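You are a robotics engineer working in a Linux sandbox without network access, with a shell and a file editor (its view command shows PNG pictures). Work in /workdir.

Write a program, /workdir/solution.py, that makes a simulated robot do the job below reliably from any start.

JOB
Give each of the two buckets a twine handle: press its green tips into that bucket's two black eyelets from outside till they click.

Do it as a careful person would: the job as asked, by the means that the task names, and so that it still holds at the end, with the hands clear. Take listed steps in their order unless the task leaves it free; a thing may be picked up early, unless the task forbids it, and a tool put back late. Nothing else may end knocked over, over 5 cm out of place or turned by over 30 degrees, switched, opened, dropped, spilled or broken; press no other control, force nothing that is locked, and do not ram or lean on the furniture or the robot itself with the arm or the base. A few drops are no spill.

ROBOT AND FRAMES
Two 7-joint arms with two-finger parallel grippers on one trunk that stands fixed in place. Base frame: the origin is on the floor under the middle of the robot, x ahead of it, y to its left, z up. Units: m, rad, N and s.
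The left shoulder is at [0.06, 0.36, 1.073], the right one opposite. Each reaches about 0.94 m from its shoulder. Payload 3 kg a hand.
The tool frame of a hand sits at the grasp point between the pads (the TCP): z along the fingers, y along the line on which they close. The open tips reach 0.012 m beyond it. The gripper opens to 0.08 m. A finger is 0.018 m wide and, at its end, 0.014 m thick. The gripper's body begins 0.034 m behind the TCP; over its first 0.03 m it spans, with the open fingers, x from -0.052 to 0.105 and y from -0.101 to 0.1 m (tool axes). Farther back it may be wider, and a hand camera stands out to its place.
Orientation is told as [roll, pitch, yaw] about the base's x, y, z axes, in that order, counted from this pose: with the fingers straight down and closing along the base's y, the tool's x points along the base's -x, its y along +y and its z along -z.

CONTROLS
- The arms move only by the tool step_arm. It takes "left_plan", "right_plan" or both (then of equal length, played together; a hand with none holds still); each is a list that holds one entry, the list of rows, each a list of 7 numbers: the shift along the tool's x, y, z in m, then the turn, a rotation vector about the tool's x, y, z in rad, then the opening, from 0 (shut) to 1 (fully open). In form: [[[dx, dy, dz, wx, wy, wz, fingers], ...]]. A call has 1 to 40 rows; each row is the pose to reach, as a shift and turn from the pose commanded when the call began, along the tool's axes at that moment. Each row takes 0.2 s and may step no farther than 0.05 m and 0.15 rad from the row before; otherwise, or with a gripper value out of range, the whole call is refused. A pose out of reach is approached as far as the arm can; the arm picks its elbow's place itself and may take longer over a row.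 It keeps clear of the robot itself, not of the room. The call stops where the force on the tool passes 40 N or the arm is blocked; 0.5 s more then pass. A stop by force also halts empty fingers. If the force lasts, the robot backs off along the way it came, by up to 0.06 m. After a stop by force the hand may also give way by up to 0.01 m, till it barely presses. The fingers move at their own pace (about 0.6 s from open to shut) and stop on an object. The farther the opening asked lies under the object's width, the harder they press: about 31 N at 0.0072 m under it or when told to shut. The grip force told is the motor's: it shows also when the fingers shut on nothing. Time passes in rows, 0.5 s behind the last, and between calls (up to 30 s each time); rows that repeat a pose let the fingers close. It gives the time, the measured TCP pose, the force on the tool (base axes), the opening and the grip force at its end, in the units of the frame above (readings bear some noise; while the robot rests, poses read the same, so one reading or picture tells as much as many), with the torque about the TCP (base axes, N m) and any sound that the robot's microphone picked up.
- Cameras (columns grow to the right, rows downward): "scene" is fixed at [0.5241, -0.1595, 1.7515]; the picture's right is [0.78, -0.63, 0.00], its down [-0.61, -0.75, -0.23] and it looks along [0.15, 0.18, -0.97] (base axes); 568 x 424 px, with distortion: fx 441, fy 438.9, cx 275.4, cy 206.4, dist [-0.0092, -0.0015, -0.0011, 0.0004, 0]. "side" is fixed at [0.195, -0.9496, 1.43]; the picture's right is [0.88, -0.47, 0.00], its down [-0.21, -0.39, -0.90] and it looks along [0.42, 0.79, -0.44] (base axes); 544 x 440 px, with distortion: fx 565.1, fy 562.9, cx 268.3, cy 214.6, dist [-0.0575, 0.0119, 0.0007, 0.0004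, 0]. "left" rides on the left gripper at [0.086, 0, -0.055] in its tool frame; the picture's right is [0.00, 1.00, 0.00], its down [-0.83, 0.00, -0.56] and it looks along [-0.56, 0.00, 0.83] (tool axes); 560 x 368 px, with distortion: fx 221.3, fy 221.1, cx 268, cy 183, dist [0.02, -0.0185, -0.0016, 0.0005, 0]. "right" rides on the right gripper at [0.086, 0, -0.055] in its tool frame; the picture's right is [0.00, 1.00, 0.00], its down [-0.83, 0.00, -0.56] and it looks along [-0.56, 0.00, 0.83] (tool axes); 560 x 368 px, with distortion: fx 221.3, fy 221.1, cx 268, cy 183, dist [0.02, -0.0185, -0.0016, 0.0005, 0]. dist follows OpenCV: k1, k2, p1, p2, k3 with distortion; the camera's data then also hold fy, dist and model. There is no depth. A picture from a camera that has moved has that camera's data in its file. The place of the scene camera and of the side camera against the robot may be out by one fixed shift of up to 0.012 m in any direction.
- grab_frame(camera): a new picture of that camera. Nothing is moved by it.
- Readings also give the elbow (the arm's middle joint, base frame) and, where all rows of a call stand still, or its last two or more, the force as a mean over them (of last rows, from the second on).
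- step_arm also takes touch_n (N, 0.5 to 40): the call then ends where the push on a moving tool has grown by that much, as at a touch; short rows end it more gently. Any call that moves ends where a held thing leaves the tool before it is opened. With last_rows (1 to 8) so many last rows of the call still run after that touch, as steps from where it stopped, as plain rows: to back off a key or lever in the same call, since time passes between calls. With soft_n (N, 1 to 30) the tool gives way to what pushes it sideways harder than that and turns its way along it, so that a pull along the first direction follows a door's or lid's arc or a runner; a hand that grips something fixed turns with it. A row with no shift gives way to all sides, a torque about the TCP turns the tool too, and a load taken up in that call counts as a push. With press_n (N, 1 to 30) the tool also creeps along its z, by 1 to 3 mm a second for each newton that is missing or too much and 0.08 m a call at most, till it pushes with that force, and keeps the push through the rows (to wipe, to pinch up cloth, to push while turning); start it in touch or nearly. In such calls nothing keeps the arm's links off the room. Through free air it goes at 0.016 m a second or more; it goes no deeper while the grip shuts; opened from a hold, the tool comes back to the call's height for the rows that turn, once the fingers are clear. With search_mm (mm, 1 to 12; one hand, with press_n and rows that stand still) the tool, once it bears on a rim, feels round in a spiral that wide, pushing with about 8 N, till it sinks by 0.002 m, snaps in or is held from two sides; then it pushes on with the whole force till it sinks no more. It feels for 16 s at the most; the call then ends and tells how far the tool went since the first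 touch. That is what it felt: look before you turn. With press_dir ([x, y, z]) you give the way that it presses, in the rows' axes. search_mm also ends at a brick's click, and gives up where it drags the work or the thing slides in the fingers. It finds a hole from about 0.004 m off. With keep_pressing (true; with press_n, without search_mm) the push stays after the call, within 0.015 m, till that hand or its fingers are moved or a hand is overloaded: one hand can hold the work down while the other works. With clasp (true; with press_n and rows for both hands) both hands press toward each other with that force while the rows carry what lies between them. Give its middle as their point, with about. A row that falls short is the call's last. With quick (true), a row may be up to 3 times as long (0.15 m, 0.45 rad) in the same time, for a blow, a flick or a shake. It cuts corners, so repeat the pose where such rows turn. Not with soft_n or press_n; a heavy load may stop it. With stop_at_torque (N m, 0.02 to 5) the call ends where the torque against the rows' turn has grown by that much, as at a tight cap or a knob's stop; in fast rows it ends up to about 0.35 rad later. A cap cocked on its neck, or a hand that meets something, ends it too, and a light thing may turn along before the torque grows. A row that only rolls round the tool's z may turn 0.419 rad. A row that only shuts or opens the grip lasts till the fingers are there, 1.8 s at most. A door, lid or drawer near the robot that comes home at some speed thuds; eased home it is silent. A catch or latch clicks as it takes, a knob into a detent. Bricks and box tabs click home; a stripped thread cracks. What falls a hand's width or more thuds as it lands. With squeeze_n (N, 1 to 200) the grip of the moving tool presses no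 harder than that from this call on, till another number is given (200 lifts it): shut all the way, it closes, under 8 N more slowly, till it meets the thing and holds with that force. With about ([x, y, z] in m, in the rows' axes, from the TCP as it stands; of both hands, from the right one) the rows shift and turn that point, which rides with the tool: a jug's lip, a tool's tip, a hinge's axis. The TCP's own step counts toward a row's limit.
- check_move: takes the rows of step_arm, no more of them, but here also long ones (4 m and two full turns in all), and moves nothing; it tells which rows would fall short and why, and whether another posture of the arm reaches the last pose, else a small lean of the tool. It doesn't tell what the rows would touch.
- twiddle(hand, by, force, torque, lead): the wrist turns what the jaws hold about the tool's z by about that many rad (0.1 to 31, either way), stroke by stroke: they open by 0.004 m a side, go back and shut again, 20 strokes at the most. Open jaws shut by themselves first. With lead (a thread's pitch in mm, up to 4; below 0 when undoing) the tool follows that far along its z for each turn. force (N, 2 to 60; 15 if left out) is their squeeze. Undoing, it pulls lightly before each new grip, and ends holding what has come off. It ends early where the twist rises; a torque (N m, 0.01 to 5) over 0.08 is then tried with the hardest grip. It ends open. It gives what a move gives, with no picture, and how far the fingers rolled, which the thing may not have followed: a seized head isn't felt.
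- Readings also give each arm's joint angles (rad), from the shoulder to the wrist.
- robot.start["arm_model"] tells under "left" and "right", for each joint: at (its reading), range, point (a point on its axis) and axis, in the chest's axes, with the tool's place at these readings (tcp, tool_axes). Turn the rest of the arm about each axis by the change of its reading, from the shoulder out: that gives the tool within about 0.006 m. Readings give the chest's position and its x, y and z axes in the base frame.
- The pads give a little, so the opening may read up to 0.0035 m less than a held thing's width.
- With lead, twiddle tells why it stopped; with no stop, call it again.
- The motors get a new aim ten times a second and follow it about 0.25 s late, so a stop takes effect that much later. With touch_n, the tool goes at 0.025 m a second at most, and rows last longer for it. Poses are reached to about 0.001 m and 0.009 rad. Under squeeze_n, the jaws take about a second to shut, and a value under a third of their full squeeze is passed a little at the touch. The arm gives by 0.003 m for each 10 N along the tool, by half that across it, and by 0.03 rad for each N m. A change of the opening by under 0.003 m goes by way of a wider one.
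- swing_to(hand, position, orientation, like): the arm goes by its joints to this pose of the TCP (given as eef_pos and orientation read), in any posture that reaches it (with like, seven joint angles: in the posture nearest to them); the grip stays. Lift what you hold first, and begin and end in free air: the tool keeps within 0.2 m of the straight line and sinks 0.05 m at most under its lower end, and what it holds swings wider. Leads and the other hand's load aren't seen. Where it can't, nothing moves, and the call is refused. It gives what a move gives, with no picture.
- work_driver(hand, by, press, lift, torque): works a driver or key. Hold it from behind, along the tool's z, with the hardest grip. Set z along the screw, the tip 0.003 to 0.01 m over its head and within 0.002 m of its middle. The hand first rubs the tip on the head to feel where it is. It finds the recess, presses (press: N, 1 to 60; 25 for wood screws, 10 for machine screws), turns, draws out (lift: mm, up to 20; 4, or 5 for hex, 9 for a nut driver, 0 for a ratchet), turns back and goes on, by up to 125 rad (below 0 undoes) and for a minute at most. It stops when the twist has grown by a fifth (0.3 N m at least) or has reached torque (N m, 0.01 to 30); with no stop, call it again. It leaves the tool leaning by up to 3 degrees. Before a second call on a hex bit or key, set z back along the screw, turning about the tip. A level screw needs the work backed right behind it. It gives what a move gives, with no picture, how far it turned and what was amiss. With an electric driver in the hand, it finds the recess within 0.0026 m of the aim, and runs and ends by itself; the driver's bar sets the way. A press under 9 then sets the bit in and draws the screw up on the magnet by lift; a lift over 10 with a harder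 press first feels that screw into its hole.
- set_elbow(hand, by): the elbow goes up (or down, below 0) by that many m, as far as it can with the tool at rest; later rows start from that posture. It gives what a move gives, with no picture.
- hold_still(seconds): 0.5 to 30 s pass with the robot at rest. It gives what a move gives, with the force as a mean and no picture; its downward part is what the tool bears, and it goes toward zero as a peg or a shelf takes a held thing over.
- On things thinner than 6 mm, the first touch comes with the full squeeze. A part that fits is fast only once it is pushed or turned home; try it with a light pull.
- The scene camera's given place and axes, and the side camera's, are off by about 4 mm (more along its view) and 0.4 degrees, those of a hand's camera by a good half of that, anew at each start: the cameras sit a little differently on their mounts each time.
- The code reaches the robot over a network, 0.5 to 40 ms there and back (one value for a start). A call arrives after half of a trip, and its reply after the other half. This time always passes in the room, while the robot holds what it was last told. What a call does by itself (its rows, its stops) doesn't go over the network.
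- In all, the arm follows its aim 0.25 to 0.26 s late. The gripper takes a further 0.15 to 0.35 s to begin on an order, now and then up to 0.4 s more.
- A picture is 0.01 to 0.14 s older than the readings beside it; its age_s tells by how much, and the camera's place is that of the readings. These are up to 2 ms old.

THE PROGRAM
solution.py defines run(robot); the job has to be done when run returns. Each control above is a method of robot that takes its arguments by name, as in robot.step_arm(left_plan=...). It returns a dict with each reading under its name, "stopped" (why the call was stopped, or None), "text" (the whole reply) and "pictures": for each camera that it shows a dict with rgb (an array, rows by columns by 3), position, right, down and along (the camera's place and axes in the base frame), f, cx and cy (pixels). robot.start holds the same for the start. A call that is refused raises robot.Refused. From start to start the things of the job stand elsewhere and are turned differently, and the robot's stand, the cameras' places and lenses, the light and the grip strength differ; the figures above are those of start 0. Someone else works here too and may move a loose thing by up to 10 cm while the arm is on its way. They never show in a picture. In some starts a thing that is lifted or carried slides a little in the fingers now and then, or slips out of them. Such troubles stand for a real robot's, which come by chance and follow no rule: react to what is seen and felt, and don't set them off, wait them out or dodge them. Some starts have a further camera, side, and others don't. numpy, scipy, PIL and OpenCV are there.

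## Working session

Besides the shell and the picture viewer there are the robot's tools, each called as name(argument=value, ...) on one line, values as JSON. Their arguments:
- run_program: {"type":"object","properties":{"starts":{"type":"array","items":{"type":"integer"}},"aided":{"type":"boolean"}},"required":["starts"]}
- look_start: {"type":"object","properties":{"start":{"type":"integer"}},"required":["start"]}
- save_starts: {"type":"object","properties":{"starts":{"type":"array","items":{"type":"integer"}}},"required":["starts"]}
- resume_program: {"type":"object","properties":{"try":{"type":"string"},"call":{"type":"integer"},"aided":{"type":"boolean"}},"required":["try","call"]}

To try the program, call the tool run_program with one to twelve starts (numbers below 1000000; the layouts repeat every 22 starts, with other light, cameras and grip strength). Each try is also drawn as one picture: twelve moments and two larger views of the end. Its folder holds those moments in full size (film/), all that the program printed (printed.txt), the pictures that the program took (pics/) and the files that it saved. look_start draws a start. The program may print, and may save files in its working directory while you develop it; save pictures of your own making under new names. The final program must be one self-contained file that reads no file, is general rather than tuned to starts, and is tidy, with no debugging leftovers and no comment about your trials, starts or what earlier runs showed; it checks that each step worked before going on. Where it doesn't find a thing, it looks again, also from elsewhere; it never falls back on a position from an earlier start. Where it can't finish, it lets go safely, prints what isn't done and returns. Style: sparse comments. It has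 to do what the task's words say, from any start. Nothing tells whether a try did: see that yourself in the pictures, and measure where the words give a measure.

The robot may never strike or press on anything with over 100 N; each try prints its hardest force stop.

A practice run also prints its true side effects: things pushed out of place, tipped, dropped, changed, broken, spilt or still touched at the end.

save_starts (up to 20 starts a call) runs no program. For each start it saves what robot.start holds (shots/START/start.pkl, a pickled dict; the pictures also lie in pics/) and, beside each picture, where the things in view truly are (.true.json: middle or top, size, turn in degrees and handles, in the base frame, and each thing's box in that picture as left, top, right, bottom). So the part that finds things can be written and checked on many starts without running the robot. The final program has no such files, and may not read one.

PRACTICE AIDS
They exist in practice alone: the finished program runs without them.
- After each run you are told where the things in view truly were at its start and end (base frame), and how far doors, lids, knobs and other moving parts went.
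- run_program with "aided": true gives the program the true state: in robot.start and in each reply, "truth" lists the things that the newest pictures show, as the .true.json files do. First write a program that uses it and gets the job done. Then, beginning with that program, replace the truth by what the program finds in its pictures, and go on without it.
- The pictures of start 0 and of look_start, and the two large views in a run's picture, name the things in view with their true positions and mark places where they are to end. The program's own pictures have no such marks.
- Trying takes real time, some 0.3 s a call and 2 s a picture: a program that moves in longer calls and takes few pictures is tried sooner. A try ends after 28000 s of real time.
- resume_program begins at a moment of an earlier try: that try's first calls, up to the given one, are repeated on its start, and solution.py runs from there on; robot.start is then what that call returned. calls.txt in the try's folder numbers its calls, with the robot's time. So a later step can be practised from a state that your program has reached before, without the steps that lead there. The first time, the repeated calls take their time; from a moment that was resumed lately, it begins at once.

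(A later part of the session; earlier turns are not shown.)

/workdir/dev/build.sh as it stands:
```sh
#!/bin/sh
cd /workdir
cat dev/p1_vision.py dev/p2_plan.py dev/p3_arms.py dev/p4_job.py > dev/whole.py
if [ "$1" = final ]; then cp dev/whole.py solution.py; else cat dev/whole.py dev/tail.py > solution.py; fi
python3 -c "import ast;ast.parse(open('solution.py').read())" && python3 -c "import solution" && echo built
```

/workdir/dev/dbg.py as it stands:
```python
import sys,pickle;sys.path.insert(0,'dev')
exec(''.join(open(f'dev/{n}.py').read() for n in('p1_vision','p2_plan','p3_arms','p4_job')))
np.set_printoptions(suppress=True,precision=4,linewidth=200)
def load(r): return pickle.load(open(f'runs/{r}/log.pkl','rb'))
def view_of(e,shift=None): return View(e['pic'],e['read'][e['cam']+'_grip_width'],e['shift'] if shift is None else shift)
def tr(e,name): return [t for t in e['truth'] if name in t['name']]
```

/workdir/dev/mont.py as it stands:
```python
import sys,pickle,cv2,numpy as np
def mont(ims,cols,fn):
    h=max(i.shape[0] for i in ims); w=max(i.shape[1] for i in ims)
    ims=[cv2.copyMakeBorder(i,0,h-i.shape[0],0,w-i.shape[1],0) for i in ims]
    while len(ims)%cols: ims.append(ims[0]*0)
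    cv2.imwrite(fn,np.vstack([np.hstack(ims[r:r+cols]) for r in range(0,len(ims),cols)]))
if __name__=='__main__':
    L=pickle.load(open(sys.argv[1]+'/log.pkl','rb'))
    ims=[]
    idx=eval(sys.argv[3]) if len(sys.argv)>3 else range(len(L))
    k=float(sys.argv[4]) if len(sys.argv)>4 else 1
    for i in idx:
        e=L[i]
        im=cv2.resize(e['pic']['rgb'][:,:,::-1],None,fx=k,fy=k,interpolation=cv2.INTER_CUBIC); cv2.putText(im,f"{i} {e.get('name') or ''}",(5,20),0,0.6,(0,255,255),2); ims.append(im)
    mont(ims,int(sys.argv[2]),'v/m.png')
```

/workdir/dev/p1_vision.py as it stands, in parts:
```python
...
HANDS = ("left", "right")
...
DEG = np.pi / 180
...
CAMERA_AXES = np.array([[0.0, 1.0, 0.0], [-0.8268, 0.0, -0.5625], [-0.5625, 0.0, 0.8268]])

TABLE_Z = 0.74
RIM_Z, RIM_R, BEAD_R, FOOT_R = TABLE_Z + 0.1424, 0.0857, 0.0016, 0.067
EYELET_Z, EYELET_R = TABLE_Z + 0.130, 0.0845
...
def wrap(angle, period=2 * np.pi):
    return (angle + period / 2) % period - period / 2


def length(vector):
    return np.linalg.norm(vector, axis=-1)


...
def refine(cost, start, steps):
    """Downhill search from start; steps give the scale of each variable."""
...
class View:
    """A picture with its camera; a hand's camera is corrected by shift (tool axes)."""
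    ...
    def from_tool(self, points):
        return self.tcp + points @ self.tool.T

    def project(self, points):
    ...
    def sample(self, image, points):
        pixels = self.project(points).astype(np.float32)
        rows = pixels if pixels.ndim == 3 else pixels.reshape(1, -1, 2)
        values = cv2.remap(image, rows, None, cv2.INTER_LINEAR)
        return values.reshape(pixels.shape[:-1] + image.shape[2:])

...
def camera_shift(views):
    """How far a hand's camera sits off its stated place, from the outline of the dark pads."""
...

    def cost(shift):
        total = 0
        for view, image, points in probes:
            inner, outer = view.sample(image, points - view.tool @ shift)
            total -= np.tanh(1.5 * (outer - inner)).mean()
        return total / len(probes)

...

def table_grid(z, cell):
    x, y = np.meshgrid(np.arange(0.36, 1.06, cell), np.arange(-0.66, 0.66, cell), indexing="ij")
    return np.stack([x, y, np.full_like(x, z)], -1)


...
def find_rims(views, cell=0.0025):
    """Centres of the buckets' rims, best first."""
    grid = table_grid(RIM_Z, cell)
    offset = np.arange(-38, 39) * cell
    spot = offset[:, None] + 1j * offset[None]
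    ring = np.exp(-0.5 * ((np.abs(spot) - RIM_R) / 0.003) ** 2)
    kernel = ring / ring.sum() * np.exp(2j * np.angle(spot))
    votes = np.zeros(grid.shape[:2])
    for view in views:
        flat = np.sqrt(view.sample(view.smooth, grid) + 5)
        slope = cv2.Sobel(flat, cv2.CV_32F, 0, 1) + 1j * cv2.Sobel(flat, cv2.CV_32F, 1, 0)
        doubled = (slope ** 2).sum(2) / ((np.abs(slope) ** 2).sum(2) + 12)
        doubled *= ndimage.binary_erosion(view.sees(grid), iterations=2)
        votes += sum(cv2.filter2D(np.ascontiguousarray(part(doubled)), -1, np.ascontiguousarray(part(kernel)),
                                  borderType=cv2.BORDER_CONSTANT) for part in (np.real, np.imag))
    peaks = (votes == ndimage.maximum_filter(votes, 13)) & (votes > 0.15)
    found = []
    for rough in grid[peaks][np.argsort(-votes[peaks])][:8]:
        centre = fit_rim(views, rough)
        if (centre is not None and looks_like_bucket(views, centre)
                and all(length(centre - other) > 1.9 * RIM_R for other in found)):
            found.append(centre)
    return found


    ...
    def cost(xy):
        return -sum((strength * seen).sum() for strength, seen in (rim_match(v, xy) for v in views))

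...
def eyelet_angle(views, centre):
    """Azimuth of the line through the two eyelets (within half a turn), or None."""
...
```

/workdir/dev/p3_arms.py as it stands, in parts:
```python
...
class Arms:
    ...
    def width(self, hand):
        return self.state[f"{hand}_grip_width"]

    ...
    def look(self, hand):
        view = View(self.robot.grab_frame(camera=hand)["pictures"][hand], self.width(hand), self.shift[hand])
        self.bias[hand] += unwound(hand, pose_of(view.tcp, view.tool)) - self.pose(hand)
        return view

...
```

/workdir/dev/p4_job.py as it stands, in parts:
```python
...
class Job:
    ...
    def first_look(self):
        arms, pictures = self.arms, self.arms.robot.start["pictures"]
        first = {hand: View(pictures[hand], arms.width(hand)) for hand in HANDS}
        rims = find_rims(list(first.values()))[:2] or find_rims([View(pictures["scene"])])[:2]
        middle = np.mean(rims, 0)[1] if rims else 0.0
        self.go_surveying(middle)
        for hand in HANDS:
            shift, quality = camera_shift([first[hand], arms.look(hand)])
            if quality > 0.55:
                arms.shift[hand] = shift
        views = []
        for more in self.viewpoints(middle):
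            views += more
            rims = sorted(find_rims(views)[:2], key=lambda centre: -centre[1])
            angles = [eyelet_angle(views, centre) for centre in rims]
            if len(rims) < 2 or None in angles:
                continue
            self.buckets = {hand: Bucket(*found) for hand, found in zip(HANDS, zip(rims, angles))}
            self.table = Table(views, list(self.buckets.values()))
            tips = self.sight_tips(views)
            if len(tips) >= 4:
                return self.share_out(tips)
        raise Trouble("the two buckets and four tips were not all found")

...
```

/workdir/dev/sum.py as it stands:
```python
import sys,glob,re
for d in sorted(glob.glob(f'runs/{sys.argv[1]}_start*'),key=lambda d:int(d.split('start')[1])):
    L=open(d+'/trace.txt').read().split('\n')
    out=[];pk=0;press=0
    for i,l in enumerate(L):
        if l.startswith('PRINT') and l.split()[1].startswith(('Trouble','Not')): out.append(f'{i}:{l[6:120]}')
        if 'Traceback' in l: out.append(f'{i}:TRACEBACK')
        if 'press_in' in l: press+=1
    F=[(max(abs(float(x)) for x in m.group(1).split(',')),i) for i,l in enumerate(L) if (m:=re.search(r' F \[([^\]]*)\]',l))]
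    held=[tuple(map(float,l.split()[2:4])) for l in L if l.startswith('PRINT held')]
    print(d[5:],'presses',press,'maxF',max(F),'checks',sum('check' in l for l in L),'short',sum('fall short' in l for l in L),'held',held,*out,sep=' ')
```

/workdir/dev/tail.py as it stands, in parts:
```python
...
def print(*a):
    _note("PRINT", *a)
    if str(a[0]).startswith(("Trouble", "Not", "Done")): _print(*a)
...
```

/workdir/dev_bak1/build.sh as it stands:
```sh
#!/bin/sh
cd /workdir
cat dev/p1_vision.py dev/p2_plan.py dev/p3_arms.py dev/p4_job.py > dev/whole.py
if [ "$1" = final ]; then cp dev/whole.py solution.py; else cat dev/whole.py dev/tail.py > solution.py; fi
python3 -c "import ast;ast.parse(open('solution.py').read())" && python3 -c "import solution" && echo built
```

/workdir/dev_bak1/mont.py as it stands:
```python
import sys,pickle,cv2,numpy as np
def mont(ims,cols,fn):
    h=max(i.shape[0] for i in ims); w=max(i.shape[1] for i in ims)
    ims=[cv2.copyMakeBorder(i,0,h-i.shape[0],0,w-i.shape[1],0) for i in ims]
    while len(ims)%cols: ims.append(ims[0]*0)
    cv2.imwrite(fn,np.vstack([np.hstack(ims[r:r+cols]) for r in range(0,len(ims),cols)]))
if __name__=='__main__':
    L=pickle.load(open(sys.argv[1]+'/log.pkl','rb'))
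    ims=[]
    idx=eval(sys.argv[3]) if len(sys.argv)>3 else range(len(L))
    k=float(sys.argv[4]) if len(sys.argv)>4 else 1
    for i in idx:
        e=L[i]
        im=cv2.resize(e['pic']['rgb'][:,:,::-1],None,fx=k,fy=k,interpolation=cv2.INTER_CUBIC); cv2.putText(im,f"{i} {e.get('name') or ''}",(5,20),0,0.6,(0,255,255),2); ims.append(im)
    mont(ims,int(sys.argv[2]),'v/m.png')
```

```bash
cd /workdir; cat > dev/t11.py <<'E'
exec(open('dev/dbg.py').read())
import json,time
def truth(s):
    t={}
    for c in('scene','side','left','right'):
        try:
            for th in json.load(open(f'shots/{s}/pics/000_{c}.true.json'))['things']: t[(th['name'],tuple(th['centre']))]=th
        except FileNotFoundError: pass
    return list(t.values())
SH=[];Q=[];E=[];A=[]
for s in [*range(22),*range(100,140)]:
    d=pickle.load(open(f'shots/{s}/start.pkl','rb'));vs=[];out=[];odd=False
    for h in HANDS:
        sh,q=camera_shift([View(d['pictures'][h],d[h+'_grip_width'])]);SH.append(sh);Q.append(q)
        out.append(f"{np.round(sh*1000,1)} {q:.2f}"); odd|=q<0.6 or np.abs(sh).max()>0.006
        vs.append(View(d['pictures'][h],d[h+'_grip_width'],sh))
    B=[t for t in truth(s) if 'bucket' in t['name']]
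    rims=find_rims(vs); odd|=len(rims)!=2
    for c in rims:
        b=min(B,key=lambda b:length(b['centre'][:2]-c[:2]));a=eyelet_angle(vs,c)
        e=(c[:2]-b['centre'][:2])*1000; da=None if a is None else round(wrap(a/DEG-b['yaw']+135,180),1); E.append(length(e)); odd|=length(e)>5 or da is None or abs(da)>5
        out.append(f"{np.round(e,1)} {da}")
    if odd: print(s,' | '.join(out))
print(np.mean(SH,0)*1000,np.std(SH,0)*1000,np.percentile(Q,[0,5,50]),np.percentile(E,[50,90,100]))
E
python3 dev/t11.py
```

```text
9 [ 1.2  1.9 -4.1] 0.78 | [ 0.2 -2.2 -2. ] 0.74 | [-2.6 -0. ] 0.0 | [-2.4  0. ] 0.4 | [322.3 -59.6] 3.0
11 [ 1.4  2.  -0.1] 0.71 | [-2.2  2.4  0.3] 0.83 | [-2.1 -1.7] -0.3 | [-2.   2.5] -0.8 | [353.9  58.9] -26.3
13 [ 2.8 -6.5  3.5] 0.29 | [ 0.5  1.9 -0.7] 0.80 | [-2.4 -3.6] 1.8 | [-1.6 -1.7] -0.2
16 [ 3.   1.1 -2.8] 0.71 | [ 2.4 -2.4  0.5] 0.85 | [-1.1 -1.3] -0.2 | [-1.4 -0.7] 0.8 | [326.5 -44.2] 3.1
17 [-1.9 -1.1  4.9] 0.74 | [-2.1  2.1  0.2] 0.80 | [-0.5  2.2] -1.0 | [-2.1  3.2] -0.3 | [ 305.7 -108.2] None
18 [ 0.5  1.8 -1.7] 0.74 | [-0.5  0.8  3.8] 0.82 | [-1.4  2.1] -0.8 | [-15.4 208.8] -27.7
100 [-0.1 -0.   0.3] 0.79 | [-1.6  1.   1.1] 0.71 | [-3.5 -1.4] 0.2 | [-5.9  1.2] -0.2
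101 [ 1.8 -3.3  2.4] 0.28 | [0.  1.4 1.6] 0.71 | [-3.   2.1] -1.2 | [-5.8 -2.8] 0.4
102 [ 2.4  1.7 -0.3] 0.73 | [-2.8 -0.9  0.6] 0.77 | [-4.5  3.6] -2.1 | [-5.8 -0.6] -2.0 | [280.7  23.7] 4.6
105 [ 1.3 -1.3  0.3] 0.68 | [-1.6 -0.  -0. ] 0.82 | [-3.   4.5] -1.3 | [-2.5 -0.9] 0.6
113 [-0.1  0.4  0.4] 0.76 | [ 1.6 -1.4  0.5] 0.85 | [-2.  -2.2] -0.2 | [-5.6  1.9] -0.5
116 [-1.6 -1.5  1.1] 0.74 | [-0.5  2.4  3.5] 0.83 | [ 1.  -1.3] 0.2 | [-3.   1.5] -0.6 | [306.8 -63.8] 14.0
128 [ 0.5  0.8 -0.9] 0.75 | [-3.5 -0.3  3.7] 0.82 | [-3.8  1.5] -0.2 | [ 0.  -1.6] -0.0 | [ 306.3 -108.7] -36.0
129 [-1.7 -0.3  1.8] 0.68 | [ 3.5  1.1 -6.6] 0.68 | [-2.   2.1] -1.1 | [-0.7  1.9] 1.6
135 [-1.5 -0.4 -0.5] 0.78 | [-0.1  0.2  5. ] 0.76 | [-0.6 -2.3] 0.1 | [-4.8  2.2] -0.0
139 [-2.3 -0.6 -0.3] 0.76 | [-1.4 -1.6 -0.6] 0.82 | [-3.7  3.5] -0.2 | [-0.8 -1.8] -0.4 | [263.8  34.1] None
[-0.1682 -0.0469  0.27  ] [1.8921 1.4581 2.418 ] [0.2813 0.676  0.761 ] [  2.7021   5.6802 358.7353]
```

```bash
cd /workdir && python3 - <<'E'
exec(open('dev/dbg.py').read())
from mont import mont
ims=[]
for s in (13,101,0):
    d=pickle.load(open(f'shots/{s}/start.pkl','rb')); p=d['pictures']['left']; print(s,{k:v for k,v in p.items() if k!='rgb'},d['left_grip_width'],d['left_eef_pos'],d['left_orientation'])
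    v=View(p,d['left_grip_width']); print(v.tcp, v.tool)
    im=cv2.resize(p['rgb'][:,:,::-1],None,fx=3,fy=3,interpolation=cv2.INTER_CUBIC); im=(255*(im/255.)**0.6).astype(np.uint8)
    edges = [((9, -0.5, 9.4), (9, 8, 9.4)), ((9, 9.1, 8.5), (9, 9.1, -4)),((6, 8.1, -5.4), (-8, 8.4, -5)), ((-9, 7.5, -5), (-9, 1, -5)),((-9, 0.35, -4), (-9, 0.35, 1))]
    for sd in(1,-1):
        for a,b in edges:
            q=v.project(v.from_tool((np.array([a,b])/1000+[0,v.opening/2,0])*[1,sd,1]))
            cv2.line(im,*[tuple(((x+.5)*3-.5).round().astype(int).tolist()) for x in q],(0,255,255),1)
    ims.append(im[660:1000,250:1400])
mont(ims,1,'v/m.png')
E
```

```text
13 {'position': array([0.3848, 0.3178, 1.128 ]), 'right': array([ 0.0005,  1.    , -0.0006]), 'down': array([ 0.8264, -0.0001,  0.5632]), 'along': array([ 0.5632, -0.0008, -0.8264]), 'f': 221.3, 'cx': 268.0, 'cy': 183.0, 'fy': 221.1, 'dist': array([ 0.02  , -0.0185, -0.0016,  0.0005,  0.    ]), 'model': 'radial', 'age_s': 0.025} 0.08 [0.4703, 0.3187, 1.0742] [0.0, 0.0, 0.0]
[0.4705 0.3177 1.0736] [[-1.0001  0.0005  0.0008]
 [ 0.0005  1.     -0.0006]
 [-0.0008 -0.0006 -1.0001]]
101 {'position': array([0.4767, 0.2954, 1.106 ]), 'right': array([0.    , 1.    , 0.0002]), 'down': array([ 0.8267, -0.0002,  0.5626]), 'along': array([ 0.5626,  0.0002, -0.8267]), 'f': 221.3, 'cx': 268.0, 'cy': 183.0, 'fy': 221.1, 'dist': array([ 0.02  , -0.0185, -0.0016,  0.0005,  0.    ]), 'model': 'radial', 'age_s': 0.086} 0.0801 [0.5632, 0.2947, 1.0526] [0.0, 0.0, 0.0]
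[0.5624 0.2954 1.0515] [[-1.      0.      0.0001]
 [ 0.0001  1.      0.0003]
 [-0.0001  0.0002 -1.    ]]
0 {'position': array([0.475 , 0.2892, 1.1663]), 'right': array([-0.0001,  1.    ,  0.0009]), 'down': array([ 0.8257, -0.0004,  0.5641]), 'along': array([ 0.5641,  0.0008, -0.8257]), 'f': 221.3, 'cx': 268.0, 'cy': 183.0, 'fy': 221.1, 'dist': array([ 0.02  , -0.0185, -0.0016,  0.0005,  0.    ]), 'model': 'radial', 'age_s': 0.047} 0.0801 [0.5607, 0.2901, 1.1125] [0.0, 0.0, 0.0]
[0.5608 0.2893 1.112 ] [[-1.     -0.0001  0.0019]
 [-0.0001  1.      0.0009]
 [-0.0019  0.0009 -1.    ]]
```

View /workdir/v/m.png

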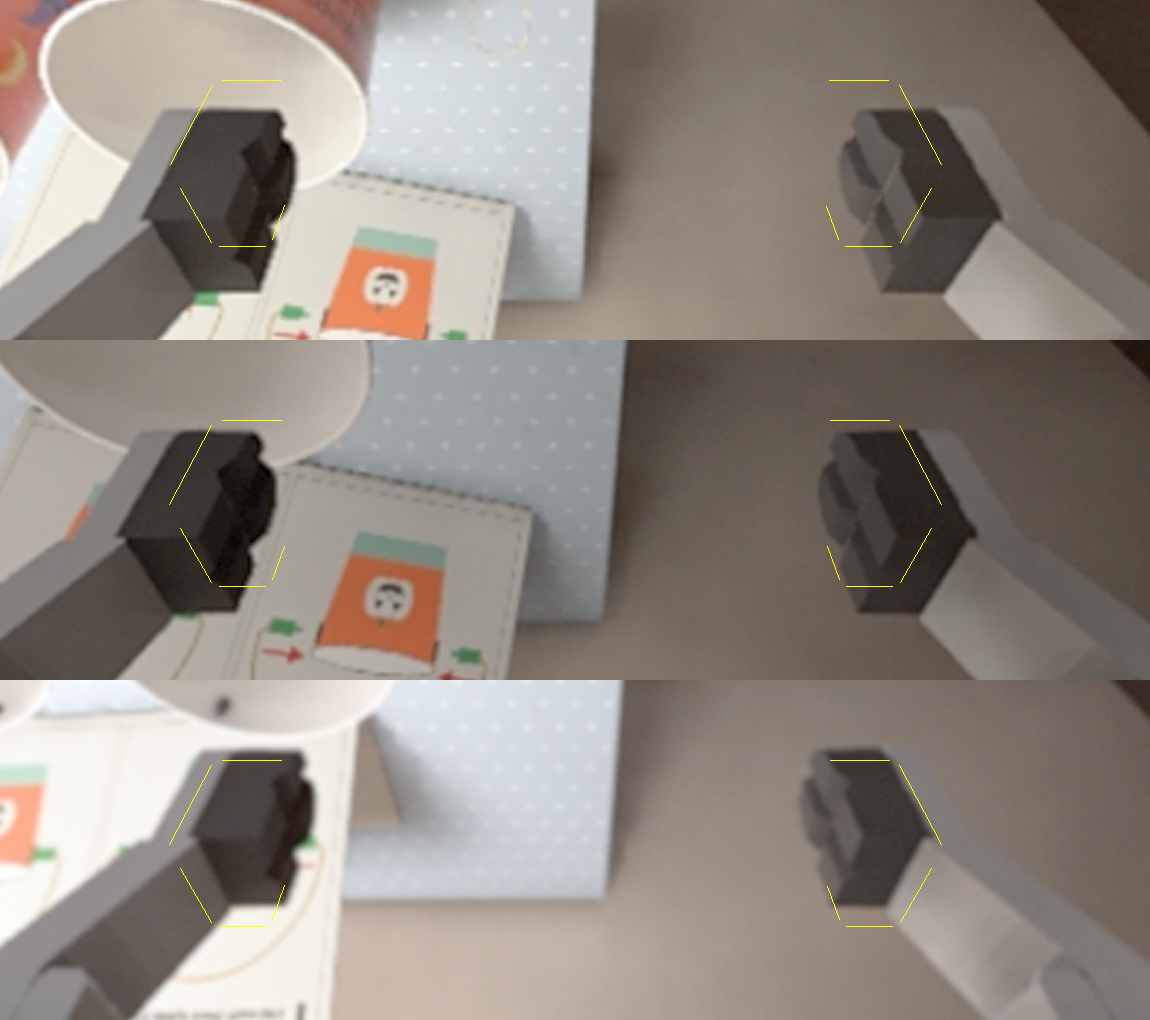

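```bash
cd /workdir && python3 - <<'E'
def sub(path, a, b):
    s=open(path).read(); assert s.count(a)==1,(path,a,s.count(a)); open(path,'w').write(s.replace(a,b))
P1,P2,P3,P4=[f'dev/{n}.py' for n in('p1_vision','p2_plan','p3_arms','p4_job')]
s=open(P1).read()
a=s.index('    def cost(shift):\n        total = 0'); b=s.index('def table_grid')
s=s[:a]+'''    def cost(shifts):
        contrasts = []
        for view, image, points in probes:
            inner, outer = (view.sample(image, side - (shifts @ view.tool.T)[..., None, :]) for side in points)
            contrasts.append(np.tanh(1.5 * (outer - inner)).mean(-1))
        return -np.mean(contrasts, 0)

    across, along = np.arange(-10, 11) * 0.0008, np.arange(-9, 10) * 0.0016
    starts = np.array(list(itertools.product(across, across, along))) @ CAMERA_AXES
    return min((refine(cost, start, [0.001] * 3) for start in starts[np.argsort(cost(starts))[:4]]),
               key=lambda found: found[1])[0]


'''+s[b:]
open(P1,'w').write(s)
sub(P1,"(votes > 0.15)\n","(votes > 0.15) & (grid[..., 0] < FARTHEST_X)\n")
sub(P1,"TABLE_Z = 0.74\n","TABLE_Z, FARTHEST_X = 0.74, 0.92\n")
sub(P4,'''            shift, quality = camera_shift([first[hand], arms.look(hand)])
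            if quality > 0.55:
                arms.shift[hand] = shift
''','''            arms.shift[hand] = np.zeros(3)
            arms.shift[hand] = camera_shift([first[hand], arms.look(hand)])
''')
sub(P4,"View(pictures[hand], arms.width(hand)) for","View(pictures[hand], start[f\"{hand}_grip_width\"]) for")
sub(P4,"        arms, pictures = self.arms, self.arms.robot.start[\"pictures\"]\n","        arms, start = self.arms, self.arms.robot.start\n        pictures = start[\"pictures\"]\n")
E
sed -i 's/sh,q=camera_shift(\(.*\)\]);SH/sh=camera_shift(\1]);q=1;SH/' dev/t11.py; time python3 dev/t11.py
```

```text
13 [-3.1 -1.9  7.6] 1.00 | [ 0.5  1.9 -0.7] 1.00 | [-1.6 -1.9] -0.7 | [-3.9  3.1] -2.1
18 [ 0.5  1.7 -1.7] 1.00 | [-0.5  0.8  3.8] 1.00 | [-1.5  2. ] -0.8 | [-15.4 208.7] -27.6
100 [-0.2 -0.   0.3] 1.00 | [-1.6  1.   1.1] 1.00 | [-3.6 -1.4] 0.2 | [-5.9  1.2] -0.2
101 [-5.1  1.2  6.1] 1.00 | [0.  1.4 1.6] 1.00 | [-3.3  2.2] -0.4 | [-3.1  2.2] -1.9
102 [ 2.4  1.7 -0.3] 1.00 | [-2.8 -0.9  0.5] 1.00 | [-4.5  3.5] -2.1 | [-5.8 -0.8] -2.1
105 [ 1.4 -1.3  0.3] 1.00 | [-1.6  0.  -0. ] 1.00 | [-3.   4.7] -1.6 | [-2. -1.] 0.5
113 [-0.1  0.4  0.4] 1.00 | [ 1.6 -1.4  0.5] 1.00 | [-2.  -2.2] -0.2 | [-5.6  1.9] -0.5
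129 [-1.7 -0.3  1.8] 1.00 | [ 3.5  1.1 -6.6] 1.00 | [-1.9  2.1] -1.1 | [-0.7  2. ] 1.6
135 [-1.5 -0.4 -0.5] 1.00 | [-0.1  0.1  5. ] 1.00 | [-0.5 -2.3] 0.1 | [-4.9  2.2] -0.1
139 [-2.3 -0.6 -0.3] 1.00 | [-1.4 -1.6 -0.6] 1.00 | [-3.8  3.5] -0.1 | [-0.9 -1.8] -0.4
[-0.2684  0.0249  0.3302] [1.932  1.3215 2.5368] [1. 1. 1.] [  2.6154   4.679  209.3079]
real	0m45.776s
user	0m42.915s
sys	0m3.154s
```

```bash
cd /workdir && dev/build.sh
```

```text
built
```

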